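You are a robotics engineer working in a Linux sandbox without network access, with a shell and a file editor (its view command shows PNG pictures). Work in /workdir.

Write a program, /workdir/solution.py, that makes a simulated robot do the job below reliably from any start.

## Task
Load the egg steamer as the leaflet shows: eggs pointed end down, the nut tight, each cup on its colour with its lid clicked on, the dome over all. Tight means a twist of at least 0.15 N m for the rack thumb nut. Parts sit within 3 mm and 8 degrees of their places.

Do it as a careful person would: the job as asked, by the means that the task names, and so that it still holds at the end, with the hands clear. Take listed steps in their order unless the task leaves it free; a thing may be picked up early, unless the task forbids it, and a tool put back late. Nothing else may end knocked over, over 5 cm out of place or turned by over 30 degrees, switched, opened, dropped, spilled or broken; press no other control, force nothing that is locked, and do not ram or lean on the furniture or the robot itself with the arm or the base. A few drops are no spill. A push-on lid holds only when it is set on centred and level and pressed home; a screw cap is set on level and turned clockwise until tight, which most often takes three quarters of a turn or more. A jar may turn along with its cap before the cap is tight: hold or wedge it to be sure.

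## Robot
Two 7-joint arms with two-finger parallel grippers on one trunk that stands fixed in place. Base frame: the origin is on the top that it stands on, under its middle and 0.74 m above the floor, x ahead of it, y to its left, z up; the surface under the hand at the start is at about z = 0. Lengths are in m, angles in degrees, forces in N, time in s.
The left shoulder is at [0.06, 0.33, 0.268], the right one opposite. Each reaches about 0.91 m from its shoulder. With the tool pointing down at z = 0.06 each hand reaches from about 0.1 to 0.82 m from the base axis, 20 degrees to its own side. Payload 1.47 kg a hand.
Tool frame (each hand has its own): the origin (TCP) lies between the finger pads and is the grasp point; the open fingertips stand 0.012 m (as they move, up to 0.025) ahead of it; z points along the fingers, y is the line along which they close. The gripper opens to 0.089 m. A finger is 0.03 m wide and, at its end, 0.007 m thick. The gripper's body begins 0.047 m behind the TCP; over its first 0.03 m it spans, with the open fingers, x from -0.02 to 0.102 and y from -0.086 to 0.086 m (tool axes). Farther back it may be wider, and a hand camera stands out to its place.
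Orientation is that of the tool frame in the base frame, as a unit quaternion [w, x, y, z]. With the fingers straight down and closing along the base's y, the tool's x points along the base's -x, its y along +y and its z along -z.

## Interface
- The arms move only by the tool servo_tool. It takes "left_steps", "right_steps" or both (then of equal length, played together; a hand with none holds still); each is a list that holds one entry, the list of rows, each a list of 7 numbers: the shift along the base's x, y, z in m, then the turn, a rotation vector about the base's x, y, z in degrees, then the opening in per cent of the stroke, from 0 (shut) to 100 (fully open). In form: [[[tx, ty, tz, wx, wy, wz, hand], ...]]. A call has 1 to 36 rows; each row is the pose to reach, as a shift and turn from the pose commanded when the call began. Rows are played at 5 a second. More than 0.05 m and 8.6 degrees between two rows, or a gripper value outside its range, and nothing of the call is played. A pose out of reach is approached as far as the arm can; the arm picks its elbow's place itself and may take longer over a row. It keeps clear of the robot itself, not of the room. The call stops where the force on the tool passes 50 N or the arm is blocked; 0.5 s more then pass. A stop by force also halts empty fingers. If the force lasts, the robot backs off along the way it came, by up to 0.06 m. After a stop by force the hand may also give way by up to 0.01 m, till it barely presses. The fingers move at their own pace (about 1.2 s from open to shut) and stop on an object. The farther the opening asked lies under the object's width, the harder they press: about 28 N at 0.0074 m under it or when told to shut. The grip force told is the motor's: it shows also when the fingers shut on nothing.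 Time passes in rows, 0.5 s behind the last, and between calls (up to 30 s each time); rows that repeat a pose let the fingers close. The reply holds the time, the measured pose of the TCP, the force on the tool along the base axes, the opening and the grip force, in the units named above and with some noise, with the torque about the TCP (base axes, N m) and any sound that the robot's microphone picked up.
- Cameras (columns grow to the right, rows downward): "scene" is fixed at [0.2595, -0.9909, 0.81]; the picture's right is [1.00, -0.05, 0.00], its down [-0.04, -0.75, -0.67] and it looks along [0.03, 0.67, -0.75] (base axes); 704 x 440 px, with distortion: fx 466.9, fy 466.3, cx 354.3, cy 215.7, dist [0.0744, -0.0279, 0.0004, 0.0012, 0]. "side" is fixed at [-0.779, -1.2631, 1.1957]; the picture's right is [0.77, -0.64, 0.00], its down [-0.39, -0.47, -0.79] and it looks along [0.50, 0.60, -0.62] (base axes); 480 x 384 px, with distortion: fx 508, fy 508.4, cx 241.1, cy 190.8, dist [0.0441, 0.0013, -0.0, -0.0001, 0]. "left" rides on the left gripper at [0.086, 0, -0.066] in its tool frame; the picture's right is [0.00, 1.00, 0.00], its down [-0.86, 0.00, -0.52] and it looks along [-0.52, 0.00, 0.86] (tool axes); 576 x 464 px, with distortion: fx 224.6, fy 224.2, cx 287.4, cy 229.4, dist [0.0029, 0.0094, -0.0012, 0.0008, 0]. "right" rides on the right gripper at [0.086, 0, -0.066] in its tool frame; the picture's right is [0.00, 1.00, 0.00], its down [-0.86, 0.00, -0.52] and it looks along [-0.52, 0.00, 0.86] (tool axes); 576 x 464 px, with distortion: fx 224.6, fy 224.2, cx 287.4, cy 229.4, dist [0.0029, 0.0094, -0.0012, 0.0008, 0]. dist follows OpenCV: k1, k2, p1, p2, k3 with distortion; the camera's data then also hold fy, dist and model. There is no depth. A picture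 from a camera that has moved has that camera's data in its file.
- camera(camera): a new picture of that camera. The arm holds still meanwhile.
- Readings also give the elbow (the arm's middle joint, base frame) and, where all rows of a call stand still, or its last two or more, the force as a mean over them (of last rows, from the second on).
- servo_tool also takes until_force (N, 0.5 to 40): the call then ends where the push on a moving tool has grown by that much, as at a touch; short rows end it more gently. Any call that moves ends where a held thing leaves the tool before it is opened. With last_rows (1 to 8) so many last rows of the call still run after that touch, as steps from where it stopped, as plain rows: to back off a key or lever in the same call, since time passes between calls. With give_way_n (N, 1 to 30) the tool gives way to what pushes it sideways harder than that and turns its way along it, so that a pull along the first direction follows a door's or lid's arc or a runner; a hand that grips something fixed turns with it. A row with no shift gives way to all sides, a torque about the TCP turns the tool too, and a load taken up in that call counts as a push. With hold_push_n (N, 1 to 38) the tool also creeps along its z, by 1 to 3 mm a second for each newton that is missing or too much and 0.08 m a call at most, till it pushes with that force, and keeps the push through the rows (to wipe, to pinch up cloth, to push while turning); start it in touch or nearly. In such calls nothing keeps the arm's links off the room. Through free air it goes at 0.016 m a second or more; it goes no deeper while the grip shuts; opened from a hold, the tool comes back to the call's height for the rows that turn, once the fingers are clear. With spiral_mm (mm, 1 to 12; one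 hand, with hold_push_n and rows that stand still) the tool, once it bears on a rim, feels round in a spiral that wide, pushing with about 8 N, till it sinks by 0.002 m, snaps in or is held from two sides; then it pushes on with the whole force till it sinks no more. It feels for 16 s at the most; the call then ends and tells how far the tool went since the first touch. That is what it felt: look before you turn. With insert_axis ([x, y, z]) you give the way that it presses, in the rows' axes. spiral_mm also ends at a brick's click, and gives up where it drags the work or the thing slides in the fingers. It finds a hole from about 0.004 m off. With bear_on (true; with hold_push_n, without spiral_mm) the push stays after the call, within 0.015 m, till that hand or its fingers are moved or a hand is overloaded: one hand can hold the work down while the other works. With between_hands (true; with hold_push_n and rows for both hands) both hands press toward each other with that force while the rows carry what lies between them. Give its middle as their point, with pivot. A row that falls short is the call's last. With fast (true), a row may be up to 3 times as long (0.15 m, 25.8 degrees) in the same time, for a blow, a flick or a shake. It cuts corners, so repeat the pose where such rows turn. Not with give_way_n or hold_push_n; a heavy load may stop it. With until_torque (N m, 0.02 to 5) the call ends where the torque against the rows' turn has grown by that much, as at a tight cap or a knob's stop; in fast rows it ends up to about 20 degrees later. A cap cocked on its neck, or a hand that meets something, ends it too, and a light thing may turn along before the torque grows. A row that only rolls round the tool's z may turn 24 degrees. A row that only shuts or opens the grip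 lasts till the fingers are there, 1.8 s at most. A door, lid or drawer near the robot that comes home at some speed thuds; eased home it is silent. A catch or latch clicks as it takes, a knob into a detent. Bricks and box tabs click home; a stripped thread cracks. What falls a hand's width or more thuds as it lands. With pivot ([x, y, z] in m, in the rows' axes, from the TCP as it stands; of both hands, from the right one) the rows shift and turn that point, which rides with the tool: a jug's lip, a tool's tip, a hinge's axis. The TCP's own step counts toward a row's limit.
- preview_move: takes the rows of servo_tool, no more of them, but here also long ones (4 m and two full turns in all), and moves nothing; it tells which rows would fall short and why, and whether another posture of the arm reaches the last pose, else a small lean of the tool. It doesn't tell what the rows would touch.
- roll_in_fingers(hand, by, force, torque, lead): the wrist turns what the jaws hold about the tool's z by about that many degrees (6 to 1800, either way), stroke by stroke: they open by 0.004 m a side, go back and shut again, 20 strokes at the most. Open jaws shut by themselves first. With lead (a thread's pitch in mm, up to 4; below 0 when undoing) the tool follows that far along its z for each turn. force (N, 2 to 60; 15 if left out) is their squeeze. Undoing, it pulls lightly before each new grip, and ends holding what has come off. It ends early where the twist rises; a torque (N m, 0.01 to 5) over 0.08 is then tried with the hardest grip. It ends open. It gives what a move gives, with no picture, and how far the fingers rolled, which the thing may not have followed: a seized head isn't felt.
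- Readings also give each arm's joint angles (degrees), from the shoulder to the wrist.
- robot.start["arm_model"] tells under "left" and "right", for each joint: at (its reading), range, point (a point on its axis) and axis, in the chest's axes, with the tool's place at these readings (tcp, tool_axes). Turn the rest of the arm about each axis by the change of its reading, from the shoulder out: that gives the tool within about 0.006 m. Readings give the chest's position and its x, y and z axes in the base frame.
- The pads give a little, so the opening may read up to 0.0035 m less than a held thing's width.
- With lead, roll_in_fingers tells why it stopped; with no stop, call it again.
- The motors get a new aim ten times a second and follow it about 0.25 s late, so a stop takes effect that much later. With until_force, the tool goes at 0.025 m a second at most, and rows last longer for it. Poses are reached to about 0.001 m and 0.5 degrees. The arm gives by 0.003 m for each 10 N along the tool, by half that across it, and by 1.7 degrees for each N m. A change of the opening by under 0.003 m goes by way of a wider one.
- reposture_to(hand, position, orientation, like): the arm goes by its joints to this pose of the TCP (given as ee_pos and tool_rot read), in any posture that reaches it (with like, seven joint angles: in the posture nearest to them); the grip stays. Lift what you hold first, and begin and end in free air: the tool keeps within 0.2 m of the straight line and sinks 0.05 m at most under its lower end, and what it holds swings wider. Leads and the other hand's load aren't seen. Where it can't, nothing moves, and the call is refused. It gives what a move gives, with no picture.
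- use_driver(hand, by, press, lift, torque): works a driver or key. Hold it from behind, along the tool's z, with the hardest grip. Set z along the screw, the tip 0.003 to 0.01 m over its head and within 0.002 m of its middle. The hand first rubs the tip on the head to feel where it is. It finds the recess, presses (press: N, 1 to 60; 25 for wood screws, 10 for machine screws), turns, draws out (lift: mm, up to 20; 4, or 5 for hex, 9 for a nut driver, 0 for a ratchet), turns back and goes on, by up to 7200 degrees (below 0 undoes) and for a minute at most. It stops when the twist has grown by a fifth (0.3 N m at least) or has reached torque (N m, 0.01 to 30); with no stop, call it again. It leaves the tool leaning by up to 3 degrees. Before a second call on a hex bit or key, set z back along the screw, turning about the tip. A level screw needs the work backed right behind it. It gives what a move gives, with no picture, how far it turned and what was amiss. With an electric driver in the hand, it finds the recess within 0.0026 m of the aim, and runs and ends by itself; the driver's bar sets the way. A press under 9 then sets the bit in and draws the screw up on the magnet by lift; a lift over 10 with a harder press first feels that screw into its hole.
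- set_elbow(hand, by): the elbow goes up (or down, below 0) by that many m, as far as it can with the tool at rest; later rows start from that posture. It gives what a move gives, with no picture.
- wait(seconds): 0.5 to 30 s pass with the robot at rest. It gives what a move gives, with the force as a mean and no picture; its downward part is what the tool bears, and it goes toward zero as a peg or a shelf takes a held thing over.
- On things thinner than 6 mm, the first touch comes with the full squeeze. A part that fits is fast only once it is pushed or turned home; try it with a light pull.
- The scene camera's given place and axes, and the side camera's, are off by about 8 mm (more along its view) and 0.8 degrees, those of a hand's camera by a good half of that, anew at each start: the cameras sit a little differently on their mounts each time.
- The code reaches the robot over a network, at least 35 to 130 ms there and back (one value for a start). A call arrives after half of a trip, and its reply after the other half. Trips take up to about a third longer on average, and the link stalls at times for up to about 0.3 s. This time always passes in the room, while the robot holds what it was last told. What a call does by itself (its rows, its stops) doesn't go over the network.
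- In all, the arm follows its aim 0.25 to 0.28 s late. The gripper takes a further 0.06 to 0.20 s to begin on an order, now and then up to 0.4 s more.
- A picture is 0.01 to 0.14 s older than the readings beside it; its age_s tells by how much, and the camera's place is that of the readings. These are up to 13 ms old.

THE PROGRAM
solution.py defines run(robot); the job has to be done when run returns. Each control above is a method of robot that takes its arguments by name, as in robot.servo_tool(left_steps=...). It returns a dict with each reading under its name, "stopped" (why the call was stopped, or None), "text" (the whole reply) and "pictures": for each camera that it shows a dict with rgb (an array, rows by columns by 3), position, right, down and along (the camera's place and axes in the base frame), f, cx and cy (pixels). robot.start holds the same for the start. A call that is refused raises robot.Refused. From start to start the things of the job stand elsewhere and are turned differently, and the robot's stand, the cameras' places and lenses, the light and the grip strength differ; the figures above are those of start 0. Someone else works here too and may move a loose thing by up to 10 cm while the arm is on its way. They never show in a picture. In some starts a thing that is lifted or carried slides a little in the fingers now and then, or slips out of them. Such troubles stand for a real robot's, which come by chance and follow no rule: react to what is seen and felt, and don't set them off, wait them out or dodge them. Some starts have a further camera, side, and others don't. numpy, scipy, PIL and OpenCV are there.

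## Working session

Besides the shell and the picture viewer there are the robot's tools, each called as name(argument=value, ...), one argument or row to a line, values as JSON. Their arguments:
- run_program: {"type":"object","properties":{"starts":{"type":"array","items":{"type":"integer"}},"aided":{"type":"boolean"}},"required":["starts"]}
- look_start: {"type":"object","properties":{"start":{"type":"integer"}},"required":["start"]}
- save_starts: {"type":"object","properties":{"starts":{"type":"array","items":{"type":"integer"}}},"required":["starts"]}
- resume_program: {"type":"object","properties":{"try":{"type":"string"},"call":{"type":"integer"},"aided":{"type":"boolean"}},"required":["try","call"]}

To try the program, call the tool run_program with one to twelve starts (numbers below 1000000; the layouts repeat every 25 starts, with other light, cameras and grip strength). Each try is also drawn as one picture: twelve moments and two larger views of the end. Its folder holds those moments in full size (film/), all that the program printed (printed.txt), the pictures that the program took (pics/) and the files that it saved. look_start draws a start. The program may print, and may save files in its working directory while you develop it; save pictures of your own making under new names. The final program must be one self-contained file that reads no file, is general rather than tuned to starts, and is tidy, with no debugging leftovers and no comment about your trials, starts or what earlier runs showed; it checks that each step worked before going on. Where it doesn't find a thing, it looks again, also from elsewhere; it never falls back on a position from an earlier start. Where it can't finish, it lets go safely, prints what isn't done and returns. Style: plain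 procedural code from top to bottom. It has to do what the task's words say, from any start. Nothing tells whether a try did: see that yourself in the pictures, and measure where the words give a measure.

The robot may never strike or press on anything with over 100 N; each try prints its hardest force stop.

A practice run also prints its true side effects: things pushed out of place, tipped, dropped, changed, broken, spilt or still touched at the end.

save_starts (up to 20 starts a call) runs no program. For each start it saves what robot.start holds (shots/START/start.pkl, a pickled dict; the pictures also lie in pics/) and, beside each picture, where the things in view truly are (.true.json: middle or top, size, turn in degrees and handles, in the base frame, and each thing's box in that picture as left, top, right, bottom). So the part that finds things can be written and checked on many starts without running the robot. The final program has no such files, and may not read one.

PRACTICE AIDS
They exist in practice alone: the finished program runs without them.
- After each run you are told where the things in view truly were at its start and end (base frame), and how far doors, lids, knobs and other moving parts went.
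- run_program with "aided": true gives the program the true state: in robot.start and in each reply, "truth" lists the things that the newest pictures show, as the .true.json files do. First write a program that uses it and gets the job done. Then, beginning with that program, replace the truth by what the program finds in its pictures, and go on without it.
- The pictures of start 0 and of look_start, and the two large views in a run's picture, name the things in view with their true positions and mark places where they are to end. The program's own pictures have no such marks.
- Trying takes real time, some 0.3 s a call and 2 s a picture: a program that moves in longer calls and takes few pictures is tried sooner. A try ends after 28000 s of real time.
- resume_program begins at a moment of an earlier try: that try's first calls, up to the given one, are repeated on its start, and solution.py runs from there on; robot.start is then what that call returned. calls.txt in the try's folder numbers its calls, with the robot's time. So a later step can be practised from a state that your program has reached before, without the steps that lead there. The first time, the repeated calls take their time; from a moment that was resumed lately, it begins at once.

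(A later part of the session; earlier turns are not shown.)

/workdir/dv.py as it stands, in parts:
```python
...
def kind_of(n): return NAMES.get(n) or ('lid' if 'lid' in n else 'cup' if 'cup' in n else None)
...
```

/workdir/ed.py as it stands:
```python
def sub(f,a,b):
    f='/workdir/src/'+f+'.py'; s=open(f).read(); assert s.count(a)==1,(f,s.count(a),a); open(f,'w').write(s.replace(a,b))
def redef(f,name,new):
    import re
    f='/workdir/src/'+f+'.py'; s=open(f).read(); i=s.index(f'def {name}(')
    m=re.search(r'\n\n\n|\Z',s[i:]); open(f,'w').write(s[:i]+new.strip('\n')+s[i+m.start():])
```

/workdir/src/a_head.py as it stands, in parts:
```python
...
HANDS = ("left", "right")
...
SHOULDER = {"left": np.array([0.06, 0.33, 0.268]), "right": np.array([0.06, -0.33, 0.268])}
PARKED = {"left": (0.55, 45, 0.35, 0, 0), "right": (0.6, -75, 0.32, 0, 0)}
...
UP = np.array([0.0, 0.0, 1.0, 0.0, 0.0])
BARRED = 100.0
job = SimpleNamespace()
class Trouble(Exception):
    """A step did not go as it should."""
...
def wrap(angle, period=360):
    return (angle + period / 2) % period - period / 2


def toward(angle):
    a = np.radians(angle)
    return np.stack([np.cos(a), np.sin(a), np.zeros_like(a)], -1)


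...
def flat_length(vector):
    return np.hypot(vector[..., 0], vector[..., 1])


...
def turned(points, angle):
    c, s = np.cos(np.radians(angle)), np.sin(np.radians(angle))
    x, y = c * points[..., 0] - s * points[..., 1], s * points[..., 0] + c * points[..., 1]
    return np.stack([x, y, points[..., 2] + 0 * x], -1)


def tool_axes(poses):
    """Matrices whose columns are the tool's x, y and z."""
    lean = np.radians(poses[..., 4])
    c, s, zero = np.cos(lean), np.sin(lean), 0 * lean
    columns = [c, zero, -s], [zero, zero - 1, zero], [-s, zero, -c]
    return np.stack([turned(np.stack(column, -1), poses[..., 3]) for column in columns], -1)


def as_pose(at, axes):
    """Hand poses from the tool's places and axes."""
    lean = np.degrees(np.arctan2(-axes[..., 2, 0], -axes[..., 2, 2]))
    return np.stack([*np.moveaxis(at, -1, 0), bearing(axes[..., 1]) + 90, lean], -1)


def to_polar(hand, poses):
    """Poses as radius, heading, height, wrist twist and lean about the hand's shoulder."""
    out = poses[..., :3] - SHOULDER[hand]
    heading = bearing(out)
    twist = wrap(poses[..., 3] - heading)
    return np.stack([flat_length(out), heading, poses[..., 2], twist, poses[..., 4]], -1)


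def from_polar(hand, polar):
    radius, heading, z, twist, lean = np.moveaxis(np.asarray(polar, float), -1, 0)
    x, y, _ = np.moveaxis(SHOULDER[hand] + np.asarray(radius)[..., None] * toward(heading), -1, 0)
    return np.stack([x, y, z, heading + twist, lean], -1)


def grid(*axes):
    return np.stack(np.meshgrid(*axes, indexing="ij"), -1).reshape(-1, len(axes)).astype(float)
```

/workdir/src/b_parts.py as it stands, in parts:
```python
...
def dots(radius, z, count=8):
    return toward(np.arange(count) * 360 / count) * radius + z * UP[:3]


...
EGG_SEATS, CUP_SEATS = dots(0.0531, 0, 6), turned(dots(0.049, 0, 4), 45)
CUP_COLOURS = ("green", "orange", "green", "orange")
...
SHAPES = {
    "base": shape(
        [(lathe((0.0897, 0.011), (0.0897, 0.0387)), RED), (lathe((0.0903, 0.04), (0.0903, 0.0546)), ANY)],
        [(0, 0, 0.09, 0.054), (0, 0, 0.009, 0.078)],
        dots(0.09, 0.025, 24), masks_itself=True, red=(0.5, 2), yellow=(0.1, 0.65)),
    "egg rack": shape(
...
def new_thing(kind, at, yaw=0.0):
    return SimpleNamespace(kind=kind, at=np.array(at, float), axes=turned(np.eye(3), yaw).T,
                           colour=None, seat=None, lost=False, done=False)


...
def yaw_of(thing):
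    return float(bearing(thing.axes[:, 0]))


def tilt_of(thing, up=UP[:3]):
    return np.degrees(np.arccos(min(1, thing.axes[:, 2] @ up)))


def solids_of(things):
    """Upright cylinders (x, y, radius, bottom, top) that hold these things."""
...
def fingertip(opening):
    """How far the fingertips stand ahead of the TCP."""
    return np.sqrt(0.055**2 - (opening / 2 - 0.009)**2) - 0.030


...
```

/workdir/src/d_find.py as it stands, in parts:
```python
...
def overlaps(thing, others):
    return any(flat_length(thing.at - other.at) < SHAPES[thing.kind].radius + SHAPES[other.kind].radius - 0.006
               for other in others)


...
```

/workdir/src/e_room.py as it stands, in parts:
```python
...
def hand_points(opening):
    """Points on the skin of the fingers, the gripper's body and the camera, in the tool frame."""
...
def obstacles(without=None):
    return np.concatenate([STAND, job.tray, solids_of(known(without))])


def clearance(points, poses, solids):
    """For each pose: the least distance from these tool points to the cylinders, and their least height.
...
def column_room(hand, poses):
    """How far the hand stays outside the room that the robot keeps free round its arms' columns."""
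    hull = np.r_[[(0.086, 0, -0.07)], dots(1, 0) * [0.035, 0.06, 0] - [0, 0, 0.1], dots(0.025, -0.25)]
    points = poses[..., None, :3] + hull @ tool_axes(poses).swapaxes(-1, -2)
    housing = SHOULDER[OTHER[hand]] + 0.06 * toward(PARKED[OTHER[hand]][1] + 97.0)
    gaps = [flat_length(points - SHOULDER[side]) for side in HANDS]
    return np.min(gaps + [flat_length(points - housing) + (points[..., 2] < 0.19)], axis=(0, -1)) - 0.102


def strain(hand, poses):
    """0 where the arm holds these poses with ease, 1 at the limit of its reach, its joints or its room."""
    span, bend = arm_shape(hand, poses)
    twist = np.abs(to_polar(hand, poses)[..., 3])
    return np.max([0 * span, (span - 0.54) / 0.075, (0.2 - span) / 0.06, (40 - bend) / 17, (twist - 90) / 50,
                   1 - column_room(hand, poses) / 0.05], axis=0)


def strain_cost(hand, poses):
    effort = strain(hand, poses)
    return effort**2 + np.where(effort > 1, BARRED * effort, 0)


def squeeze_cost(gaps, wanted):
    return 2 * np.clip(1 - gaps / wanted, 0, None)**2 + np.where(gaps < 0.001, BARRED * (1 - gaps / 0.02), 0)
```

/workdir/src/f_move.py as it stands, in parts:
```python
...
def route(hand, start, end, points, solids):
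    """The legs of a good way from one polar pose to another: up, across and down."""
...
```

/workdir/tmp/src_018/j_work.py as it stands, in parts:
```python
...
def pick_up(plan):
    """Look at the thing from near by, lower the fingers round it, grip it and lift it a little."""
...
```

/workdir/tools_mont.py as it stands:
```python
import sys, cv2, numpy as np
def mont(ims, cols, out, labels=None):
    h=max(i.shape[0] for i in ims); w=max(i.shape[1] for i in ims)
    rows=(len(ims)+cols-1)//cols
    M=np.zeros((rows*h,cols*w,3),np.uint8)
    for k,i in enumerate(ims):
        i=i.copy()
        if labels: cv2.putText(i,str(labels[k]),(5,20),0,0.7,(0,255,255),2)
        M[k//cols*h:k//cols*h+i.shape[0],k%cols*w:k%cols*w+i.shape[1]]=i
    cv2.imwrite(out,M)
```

```bash
cd /workdir && grep -h "left the tool" runs/01*/log.txt | cut -c1-250 | head -4; cat > src/h_plan.py <<'E'
# ---------------------------------------------------------------- planning

def grip(widths, squeeze, low, leans, depth):
    """How a part is gripped and set in.

    Widths are those across its sides, one for a round part. The fingers are asked to close by the
    squeeze beyond that, with their tips so low over its foot and the hand leaning within these
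    limits. Depth is how far above its seat the part begins to meet it.
    """
    return SimpleNamespace(widths=widths, squeeze=squeeze, low=low, leans=leans, depth=depth)


# In the leaflet's order.
GRIPS = {
    "egg rack": grip((0.019, 0.026), 0.019, 0.0095, (-20, 20), 0.038),
    "egg": grip((0.0424,), 0.0058, 0.0245, (-20, 20), 0.012),
    "post": grip((0.019, 0.0256), 0.019, 0.027, (-25, 30), 0.018),
    "cup rack": grip((0.019, 0.026), 0.019, 0.013, (-25, 20), 0.034),
    "nut": grip((0.0256,), 0.019, 0.003, (-25, 30), 0.008),
    "cup": grip((0.0455,), 0.0045, 0.011, (-20, 35), 0.007),
    "lid": grip((0.053,), 0.006, 0.002, (-15, 25), 0.007),
    "dome": grip((0.0316,), 0.019, 0.13, (-10, 10), 0.008),
}
# What carries each part, where on that its seats lie, and how high.
SEATS = {
    "egg rack": ("base", [0], 0.04), "egg": ("egg rack", EGG_SEATS, 0), "post": ("base", [0], 0.06),
    "cup rack": ("post", [0], 0.048), "nut": ("post", [0], 0.074), "cup": ("cup rack", CUP_SEATS, 0.0043),
    "lid": ("cup", [0], 0.0232), "dome": ("base", [0], 0.046),
}
SPARE = 0.008


def in_steamer(*kinds):
    return [thing for thing in job.things if thing.seat and (thing.kind in kinds or not kinds)]


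def free_seats(kind):
    """The empty places for this kind of part: what carries each, where on that it lies, and its colour."""
    carrier, offsets, height = SEATS[kind]
    return [SimpleNamespace(carrier=thing, index=k, offset=offset + height * UP[:3],
                            colour=CUP_COLOURS[k] if kind == "cup" else None)
            for thing in in_steamer(carrier) for k, offset in enumerate(offsets)
            if not any(part.seat.carrier is thing and part.seat.index == k for part in in_steamer(kind))]


def seated(kind, seat):
    """A part as it should come to this seat."""
    return new_thing(kind, seat.carrier.at + seat.carrier.axes @ seat.offset, yaw_of(seat.carrier))


def on_seat(thing, seat):
    off = (thing.at - seat.carrier.at) @ seat.carrier.axes - seat.offset
    return flat_length(off) < 0.003 and -0.008 < off[2] < 0.002 and tilt_of(thing, seat.carrier.axes[:, 2]) < 5


def grip_poses(thing, width, turns, leans):
    """Poses that hold the thing, with the hand turned and leaning so against the thing's own axes."""
    tip, sine, cosine = fingertip(width), np.sin(np.radians(leans)), np.cos(np.radians(leans))
    out, up = (tip - 0.014 * cosine) * sine, GRIPS[thing.kind].low + tip * cosine + 0.013 * np.abs(sine)
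    at = thing.at + turned(np.stack([out, 0 * out, up], -1), turns) @ thing.axes.T
    axes = thing.axes @ tool_axes(np.stack([0 * up, 0 * up, 0 * up, turns, leans], -1))
    at[..., 2] = np.maximum(at[..., 2], 0.002 - tip * axes[..., 2, 2] + 0.013 * np.abs(axes[..., 2, 0]))
    return as_pose(at, axes)


def drawn_back(poses):
    """Poses from which the camera sees what the fingers are about to grip."""
    back = 0.05 * tool_axes(poses)[..., 2]
    return poses + 0.025 * UP - np.concatenate([back, 0 * back[..., :2]], -1)


def held_over(poses, part):
    """Poses raised so far that a part, from its seat, hangs above all that is in the steamer."""
    top = solids_of(in_steamer())[:, 4].max()
    return poses + UP * max(0.05, top + 0.02 - part.at[2])


def grip_costs(thing, width, options, taking):
    """For each hand: what it costs to take the thing from where it is, or to leave it there, in each of these ways.

    The fingers can only close level, so a tilted thing has to be gripped across its tilt.
    """
    poses, points = grip_poses(thing, width, *options.T), hand_points(width + SPARE)
    solids = obstacles(thing)
    solids = np.concatenate([solids[flat_length(solids[:, :2] - thing.at[:2]) > 0.01], solids_of([thing])[2:]
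                             if "rack" in thing.kind else solids[:0]])
    raised = [poses + 0.025 * UP, drawn_back(poses)] if taking else [held_over(poses, thing)]
    askew = np.degrees(np.abs(toward(options[:, 0] + 90) @ thing.axes[2]))
    awkward = (askew / 4)**2 + (poses[:, 4] / 35)**2 + 2 * BARRED * ((askew > 7) | (np.abs(poses[:, 4]) > 66))
    costs = {hand: awkward + np.max([strain_cost(hand, each) for each in [poses] + raised], axis=0) for hand in HANDS}
    usable = np.minimum(*costs.values()) < BARRED
    room = squeeze_cost(clearance(points, poses[usable], solids)[0], 0.006)
    room += squeeze_cost(clearance(points, raised[-1][usable], solids)[0], 0.012)
    for hand, cost in costs.items():
        cost[usable] += room
        for plan in job.failed:
            unlike = wrap(options - [plan.take if taking else plan.leave, plan.lean]) / [30, 15]
            cost += (plan.hand == hand) * np.exp(-(unlike**2).sum(1))
    return costs


def plans_for(thing, seat):
    """For each hand and each pair of sides: the best way to take this thing and to set it on this seat."""
    way, tilt, plans = GRIPS[thing.kind], 5 * round(tilt_of(thing) / 5), []
    leans = np.arange(max(way.leans[0] - tilt, -65), min(way.leans[1] + tilt, 50) + 1, 5)
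    for side, width in enumerate(way.widths):
        turns = 90 * side + np.arange(0, 360, 180 if SHAPES[thing.kind].period else 6)
        takes = grip_costs(thing, width, grid(turns, leans), True)
        leaves = grip_costs(seated(thing.kind, seat), width, grid(turns, leans), False)
        for hand in HANDS:
            take, leave = (costs[hand].reshape(len(turns), len(leans)) for costs in (takes, leaves))
            totals = take.min(0) + leave.min(0) + 0.3 * (hand != job.hand) + 0.2 * side
            k = totals.argmin()
            plans.append(SimpleNamespace(cost=totals[k], thing=thing, seat=seat, hand=hand, width=width, lean=leans[k],
                                         take=turns[take[:, k].argmin()], leave=turns[leave[:, k].argmin()]))
    return plans


def best_plan(kind):
    """Which part of this kind goes to which seat next, by which hand, and how the hand is turned at both ends.

    A part that lies askew in the steamer comes first. Cups go in by opposite pairs, which keeps
    their rack level, and the seats near a shoulder are filled while there is still room round them.
    """
    things = [thing for thing in job.things if thing.kind == kind and not thing.seat]
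    things = [thing for thing in things if overlaps(thing, [job.base])] or things
    begun = [thing.colour for thing in in_steamer(kind)]
    for seat in sorted(free_seats(kind), key=lambda seat: (
            seat.colour not in begun, min(flat_length(seated(kind, seat).at - at) for at in SHOULDER.values()))):
        plans = [plan for thing in things if thing.colour == seat.colour for plan in plans_for(thing, seat)]
        if any(plan.cost < BARRED for plan in plans):
            return min(plans, key=lambda plan: plan.cost)
    raise Trouble("no hand can both take it and set it in")


E
python3 - <<'E'
from ed import *
sub('e_room','''for side in HANDS]
    return np.min(gaps''','''- 0.025 * (side != hand) for side in HANDS]
    return np.min(gaps''')
E
cat > dev_plan.py <<'E'
from dv import *
import json,sys
def layout(s):
    T=[]
    for f in glob.glob(f'/workdir/shots/{s}/pics/*.true.json'):
        J=json.load(open(f)); J=J if isinstance(J,list) else J['things']
        for t in J:
            k=kind_of(t['name'])
            if k and not any(o.kind==k and flat_length(o.at-np.array(t['centre']))<.01 for o in T):
                th=new_thing(k,[*t['centre'][:2],0],t['yaw'] if SHAPES[k].period or k=='base' else 0); th.colour=t['name'].split()[0] if k=='cup' else None; T.append(th)
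    F=sorted(glob.glob(f'/workdir/runs/0*_start{s}/v*pick_up.pkl'))
    if F:
        T=[t for t in T if t.kind!='lid']+[new_thing('lid',t.at) for t in pickle.load(open(F[0],'rb'))[2]['things'] if t.kind=='lid']
    return T
def underside(thing):
    return thing.at + np.concatenate([dots(SHAPES[thing.kind].radius * k / 3, 0, 8 * k) for k in (1, 2, 3)])@thing.axes.T
def simulate(T,routes=True,only=None):
    job.things=T; job.failed=[]; job.hand='left'
    job.base=base=[t for t in T if t.kind=='base'][0]; base.seat='table'
    job.tray=np.array([[*t.at[:2],.036,0,.021] for t in T if t.kind=='egg'])
    job.far_edge=float(max(t.at[0]+SHAPES[t.kind].radius for t in T if t.kind in('base','egg rack','cup rack')))+.035
    at={h:np.array(PARKED[h],float) for h in HANDS}; out=''; worst=0; rows=0
    def go(h,goal,pts,sol):
        nonlocal out,rows
        if not routes: return
        legs=route(h,at[h],to_polar(h,goal),pts,sol)
        P=np.concatenate([from_polar(h,at[h])[None],goal[None],*legs]); g,_=clearance(pts,P,sol); st=strain(h,P).max(); rows+=len(P)+3*len(legs)
        if g.min()<min(.008,g[0]-.002,g[1]-.002) or st>1 : out+=f'!route(g{g.min()*1e3:.0f},s{st:.2f})'
        at[h]=to_polar(h,goal)
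    for kind in ['egg rack']+['egg']*6+['post','cup rack','nut']+['cup']*4+['lid']*4+['dome']:
        things=[t for t in T if t.kind==kind and not t.seat]
        if not things: continue
        try:
            if only and kind not in only: raise Trouble
            p=best_plan(kind)
        except Trouble as e:
            if not only or kind in only: out+=f' {kind}:FAIL'
            s=free_seats(kind); t=things[0]; s=[x for x in s if x.colour==t.colour][0]; q=seated(kind,s); t.at,t.axes,t.seat=q.at,q.axes,s; continue
        h=p.hand; out+=f' {kind[0]+kind[-1]}:{h[0].upper()}{p.lean}/{p.cost:.1f}'
        if h!=job.hand: go(job.hand,from_polar(job.hand,PARKED[job.hand]),hand_points(.05),obstacles())
        job.hand=h; t=p.thing; q=seated(kind,p.seat)
        a=grip_poses(t,p.width,p.take,p.lean); b=grip_poses(q,p.width,p.leave,p.lean)
        go(h,drawn_back(a),hand_points(p.width+SPARE),obstacles())
        load=(underside(t)-a[:3])@tool_axes(a); at[h]=to_polar(h,a+.025*UP)
        go(h,held_over(b,q),np.r_[hand_points(p.width),load],obstacles(t))
        t.at,t.axes,t.seat=q.at,q.axes,p.seat
    return out+f' rows {rows}'
if __name__=='__main__':
    for s in sys.argv[2:]: t=time.time(); print(s,simulate(layout(int(s)),int(sys.argv[1])),f'{time.time()-t:.0f}s',flush=True)
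E
export OMP_NUM_THREADS=1 OPENBLAS_NUM_THREADS=1; (python3 dev_plan.py 0 $(seq 0 12) > tmp/p0.txt & python3 dev_plan.py 0 $(seq 13 24) > tmp/p1.txt; wait); cat tmp/p0.txt tmp/p1.txt
```

```text
STOP right stopped in row 3 (right hand): the held thing left the tool; the commanded pose is now the measured one
   lifted 401.4 [0.3223, -0.3935, 0.0612] F [-0.5, 0.0, -0.2] M [0.02, -0.01, 0.0] open 0.0408 0.1 ['stops so far: 1, the hardest at 61 N', 'stopped in row 3 (right hand): the held thing left the tool; the commanded pose is now the measured one']
225    servo_tool right [0.1919, 0.0602, 0.1651] [0.3, 0.1, -0.1]  ['heard: crash', 'stopped in row 5 (right hand): the held thing left the tool; the commanded pose is now the measured one']
333    servo_tool right [0.1028, -0.0239, 0.1952] [-0.2, 0.3, -0.4]  ['stopped in row 6 (right hand): the held thing left the tool; the commanded pose is now the measured one']
0  ek:L5/0.1 eg:L10/0.3 eg:L5/0.2 eg:L-10/0.4 eg:L5/0.3 eg:R5/0.4 eg:R5/0.1 pt:L15/2.5 ck:L10/1.9 nt:R5/0.4 cp:R10/0.2 cp:R25/1.2 cp:R30/1.8 cp:R25/2.1 ld:R10/0.2 ld:R10/0.2 ld:R10/0.3 ld:R15/0.4 de:R0/0.0 rows 0 7s
1  ek:L5/0.3 eg:R10/0.6 eg:R10/0.5 eg:R10/0.3 eg:R5/0.2 eg:R5/0.3 eg:R5/0.3 pt:R0/0.1 ck:R-10/1.9 nt:R15/1.0 cp:R10/0.2 cp:R15/0.4 cp:R-5/0.7 cp:R20/0.8 ld:R10/0.2 ld:R10/0.2 ld:R10/0.3 ld:R15/0.4 de:R0/0.0 rows 0 6s
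2  ek:L10/0.5 eg:R15/0.9 eg:R15/0.9 eg:R10/0.3 eg:R10/0.3 eg:R10/0.3 eg:R10/0.3 pt:R5/0.5 ck:R5/1.7 nt:R5/0.3 cp:R10/0.3 cp:R15/0.4 cp:R15/0.6 cp:R30/2.0 ld:R10/0.2 ld:R10/0.2 ld:R10/0.2 ld:R15/0.5 de:R0/0.0 rows 0 7s
3  ek:R15/0.9 eg:R20/1.0 eg:R15/0.6 eg:R15/0.6 eg:R10/0.3 eg:R10/0.3 eg:R10/0.3 pt:R10/0.5 ck:R5/1.8 nt:L25/1.7 cp:R15/0.8 cp:R30/1.9 cp:R20/1.0 cp:R5/1.2 ld:R10/0.4 ld:R10/0.2 ld:R10/0.2 ld:R10/0.3 de:R0/0.0 rows 0 6s
4  ek:L0/0.4 eg:R15/0.8 eg:R10/0.3 eg:R5/0.3 eg:R5/0.3 eg:R5/0.3 eg:R10/0.3 pt:R5/0.1 ck:R0/1.6 nt:R5/0.2 cp:R10/0.2 cp:R10/0.2 cp:R10/0.2 cp:R15/0.6 ld:R5/0.1 ld:R10/0.2 ld:R10/0.2 ld:R10/0.3 de:R0/0.0 rows 0 7s
5  ek:L10/0.4 eg:R15/1.0 eg:R15/0.7 eg:R10/0.4 eg:R5/0.2 eg:R5/0.2 eg:R10/0.3 pt:R5/0.3 ck:R-5/1.7 nt:R20/1.1 cp:R10/0.2 cp:R20/0.9 cp:R10/0.2 cp:R10/0.2 ld:R5/0.2 ld:R10/0.2 ld:R10/0.2 ld:R10/0.3 de:R0/0.0 rows 0 6s
6  ek:L0/0.4 eg:R10/0.5 eg:R10/0.3 eg:R5/0.3 eg:R10/0.3 eg:R10/0.4 eg:R15/0.5 pt:R5/0.1 ck:R0/1.6 nt:R10/0.5 cp:R10/0.2 cp:R15/0.6 cp:R25/1.6 cp:R30/1.9 ld:R5/0.1 ld:R5/0.1 ld:R10/0.2 ld:R10/0.3 de:R0/0.0 rows 0 7s
7  ek:R10/0.7 eg:R15/0.8 eg:R15/0.4 eg:R10/0.4 eg:R10/0.2 eg:R10/0.3 eg:R10/0.2 pt:R10/0.6 ck:R5/1.7 nt:R5/0.1 cp:R10/0.2 cp:R15/0.4 cp:R5/1.3 cp:R30/1.7 ld:R10/0.2 ld:R10/0.2 ld:R10/0.2 ld:R10/0.3 de:R0/0.0 rows 0 6s
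8  ek:R15/0.8 eg:R20/1.0 eg:R15/0.7 eg:R15/0.5 eg:R10/0.3 eg:R10/0.3 eg:R10/0.4 pt:R10/1.2 ck:R5/1.7 nt:L25/1.6 cp:R15/0.9 cp:R15/0.7 cp:R20/0.9 cp:R30/1.9 ld:R10/0.4 ld:R10/0.2 ld:R10/0.3 ld:R10/0.3 de:R0/0.0 rows 0 6s
9  ek:R15/0.8 eg:R20/1.1 eg:R15/0.7 eg:R15/0.5 eg:R10/0.3 eg:R10/0.3 eg:R10/0.3 pt:R10/0.6 ck:R5/1.7 nt:R15/0.7 cp:R20/0.7 cp:R20/0.8 cp:R15/0.6 cp:R25/1.5 ld:R10/0.5 ld:R10/0.3 ld:R10/0.3 ld:R10/0.3 de:R0/0.0 rows 0 6s
10  ek:L5/0.2 eg:L10/0.3 eg:L5/0.1 eg:L10/0.4 eg:L5/0.3 eg:L10/0.3 eg:L5/0.3 pt:L10/0.4 ck:L10/1.8 nt:R10/0.7 cp:R-5/0.6 cp:R25/1.1 cp:R5/0.5 cp:R25/1.1 ld:R5/0.1 ld:R10/0.2 ld:R10/0.3 ld:R15/0.5 de:R0/0.0 rows 0 7s
11  ek:L5/0.1 eg:L10/0.3 eg:L5/0.2 eg:L10/0.4 eg:L10/0.3 eg:L5/0.3 eg:L10/0.4 pt:R15/1.4 ck:R-25/2.0 nt:R20/1.6 cp:R10/0.2 cp:R15/0.5 cp:R10/0.2 cp:R20/1.1 ld:R5/0.0 ld:R10/0.2 ld:R10/0.3 ld:R10/0.3 de:R0/0.0 rows 0 7s
12  ek:L0/0.3 eg:L10/0.5 eg:L5/0.4 eg:R10/0.5 eg:R5/0.1 eg:R10/0.3 eg:R10/0.2 pt:R0/0.2 ck:R0/1.6 nt:R0/0.0 cp:R10/0.2 cp:R30/1.7 cp:R20/0.7 cp:R25/1.6 ld:R10/0.2 ld:R10/0.2 ld:R10/0.3 ld:R10/0.3 de:R0/0.0 rows 0 7s
13  ek:R10/0.6 eg:R10/0.2 eg:R10/0.3 eg:R10/0.3 eg:R5/0.3 eg:R5/0.3 eg:R10/0.3 pt:R5/0.7 ck:R0/1.6 nt:R5/0.2 cp:R10/0.2 cp:R15/0.5 cp:R10/0.4 cp:R25/1.5 ld:R5/0.1 ld:R10/0.2 ld:R10/0.3 ld:R10/0.3 de:R0/0.0 rows 0 7s
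14  ek:R10/0.5 eg:R5/0.2 eg:R5/0.1 eg:R10/0.3 eg:R5/0.2 eg:R10/0.3 eg:R10/0.3 pt:R0/0.2 ck:R0/1.6 nt:R10/0.5 cp:R20/0.7 cp:R0/0.8 cp:R10/0.2 cp:R25/1.3 de:R0/0.0 rows 0 5s
15  ek:L10/0.3 eg:L10/0.2 eg:L10/0.2 eg:L10/0.4 eg:L10/0.2 eg:R5/0.5 eg:R10/0.6 pt:R20/1.3 ck:R-20/2.0 nt:R-10/0.4 cp:R25/1.3 cp:R30/1.7 cp:R10/0.3 cp:R25/1.4 de:R0/0.0 rows 0 5s
16  ek:L5/0.0 eg:L10/0.2 eg:L5/0.4 eg:L10/0.3 eg:L10/0.4 eg:L10/0.3 eg:R5/0.5 pt:R0/0.0 ck:L5/2.1 nt:L25/1.3 cp:R10/0.5 cp:R20/0.7 cp:R10/0.4 cp:R25/1.4 de:R0/0.0 rows 0 6s
17  ek:R5/0.4 eg:R10/0.3 eg:R5/0.1 eg:R5/0.2 eg:R10/0.2 eg:R10/0.3 eg:R10/0.3 pt:R5/0.5 ck:R-5/1.8 nt:R5/0.0 cp:R10/0.2 cp:R10/0.2 cp:R10/0.2 cp:R20/0.7 de:R0/0.0 rows 0 5s
18  ek:L0/0.6 eg:R15/0.8 eg:R15/0.4 eg:R10/0.3 eg:R10/0.3 eg:R10/0.3 eg:R5/0.3 pt:R10/0.5 ck:R0/1.7 nt:R5/0.1 cp:R10/0.2 cp:R30/1.7 cp:R10/0.3 cp:R15/0.6 de:R0/0.0 rows 0 5s
19  ek:R5/0.4 eg:R10/0.4 eg:R10/0.3 eg:R5/0.3 eg:R10/0.2 eg:R10/0.3 eg:R10/0.2 pt:R0/0.4 ck:R-5/1.9 nt:L25/1.8 cp:R10/0.5 cp:R20/0.7 cp:R10/0.2 cp:R20/0.8 de:R0/0.0 rows 0 5s
20  ek:L0/0.4 eg:R10/0.5 eg:R10/0.3 eg:R5/0.3 eg:R10/0.2 eg:R10/0.3 eg:R15/0.5 pt:R5/0.2 ck:R-10/1.8 nt:R15/0.6 cp:R10/0.2 cp:R20/0.9 cp:R10/0.2 cp:R25/1.1 de:R0/0.0 rows 0 5s
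21  ek:L5/0.1 eg:L10/0.3 eg:L10/0.3 eg:L-10/0.3 eg:L10/0.3 eg:L10/0.3 eg:L10/0.4 pt:R10/1.3 ck:L10/2.1 nt:L10/0.2 cp:R10/0.5 cp:R0/1.0 cp:R10/0.2 cp:R20/0.7 de:R0/0.0 rows 0 6s
22  ek:L5/0.4 eg:R15/0.7 eg:R10/0.3 eg:R10/0.3 eg:R5/0.3 eg:R10/0.3 eg:R10/0.4 pt:R5/0.1 ck:R-5/1.7 nt:R10/0.2 cp:R10/0.2 cp:R15/0.6 cp:R10/0.3 cp:R25/1.5 de:R0/0.0 rows 0 5s
23  ek:R10/0.5 eg:R5/0.1 eg:R10/0.2 eg:R5/0.3 eg:R10/0.2 eg:R10/0.3 eg:R10/0.2 pt:R0/0.0 ck:R-5/1.7 nt:R5/0.0 cp:R10/0.2 cp:R25/1.2 cp:R10/0.2 cp:R25/1.7 de:R0/0.0 rows 0 5s
24  ek:L10/0.2 eg:L10/0.2 eg:L5/0.3 eg:L10/0.3 eg:L15/0.5 eg:R5/0.5 eg:R15/1.0 pt:R10/1.0 ck:L10/2.1 nt:L25/1.2 cp:R10/0.5 cp:R30/1.9 cp:R10/0.2 cp:R20/1.1 de:R0/0.0 rows 0 5s
```

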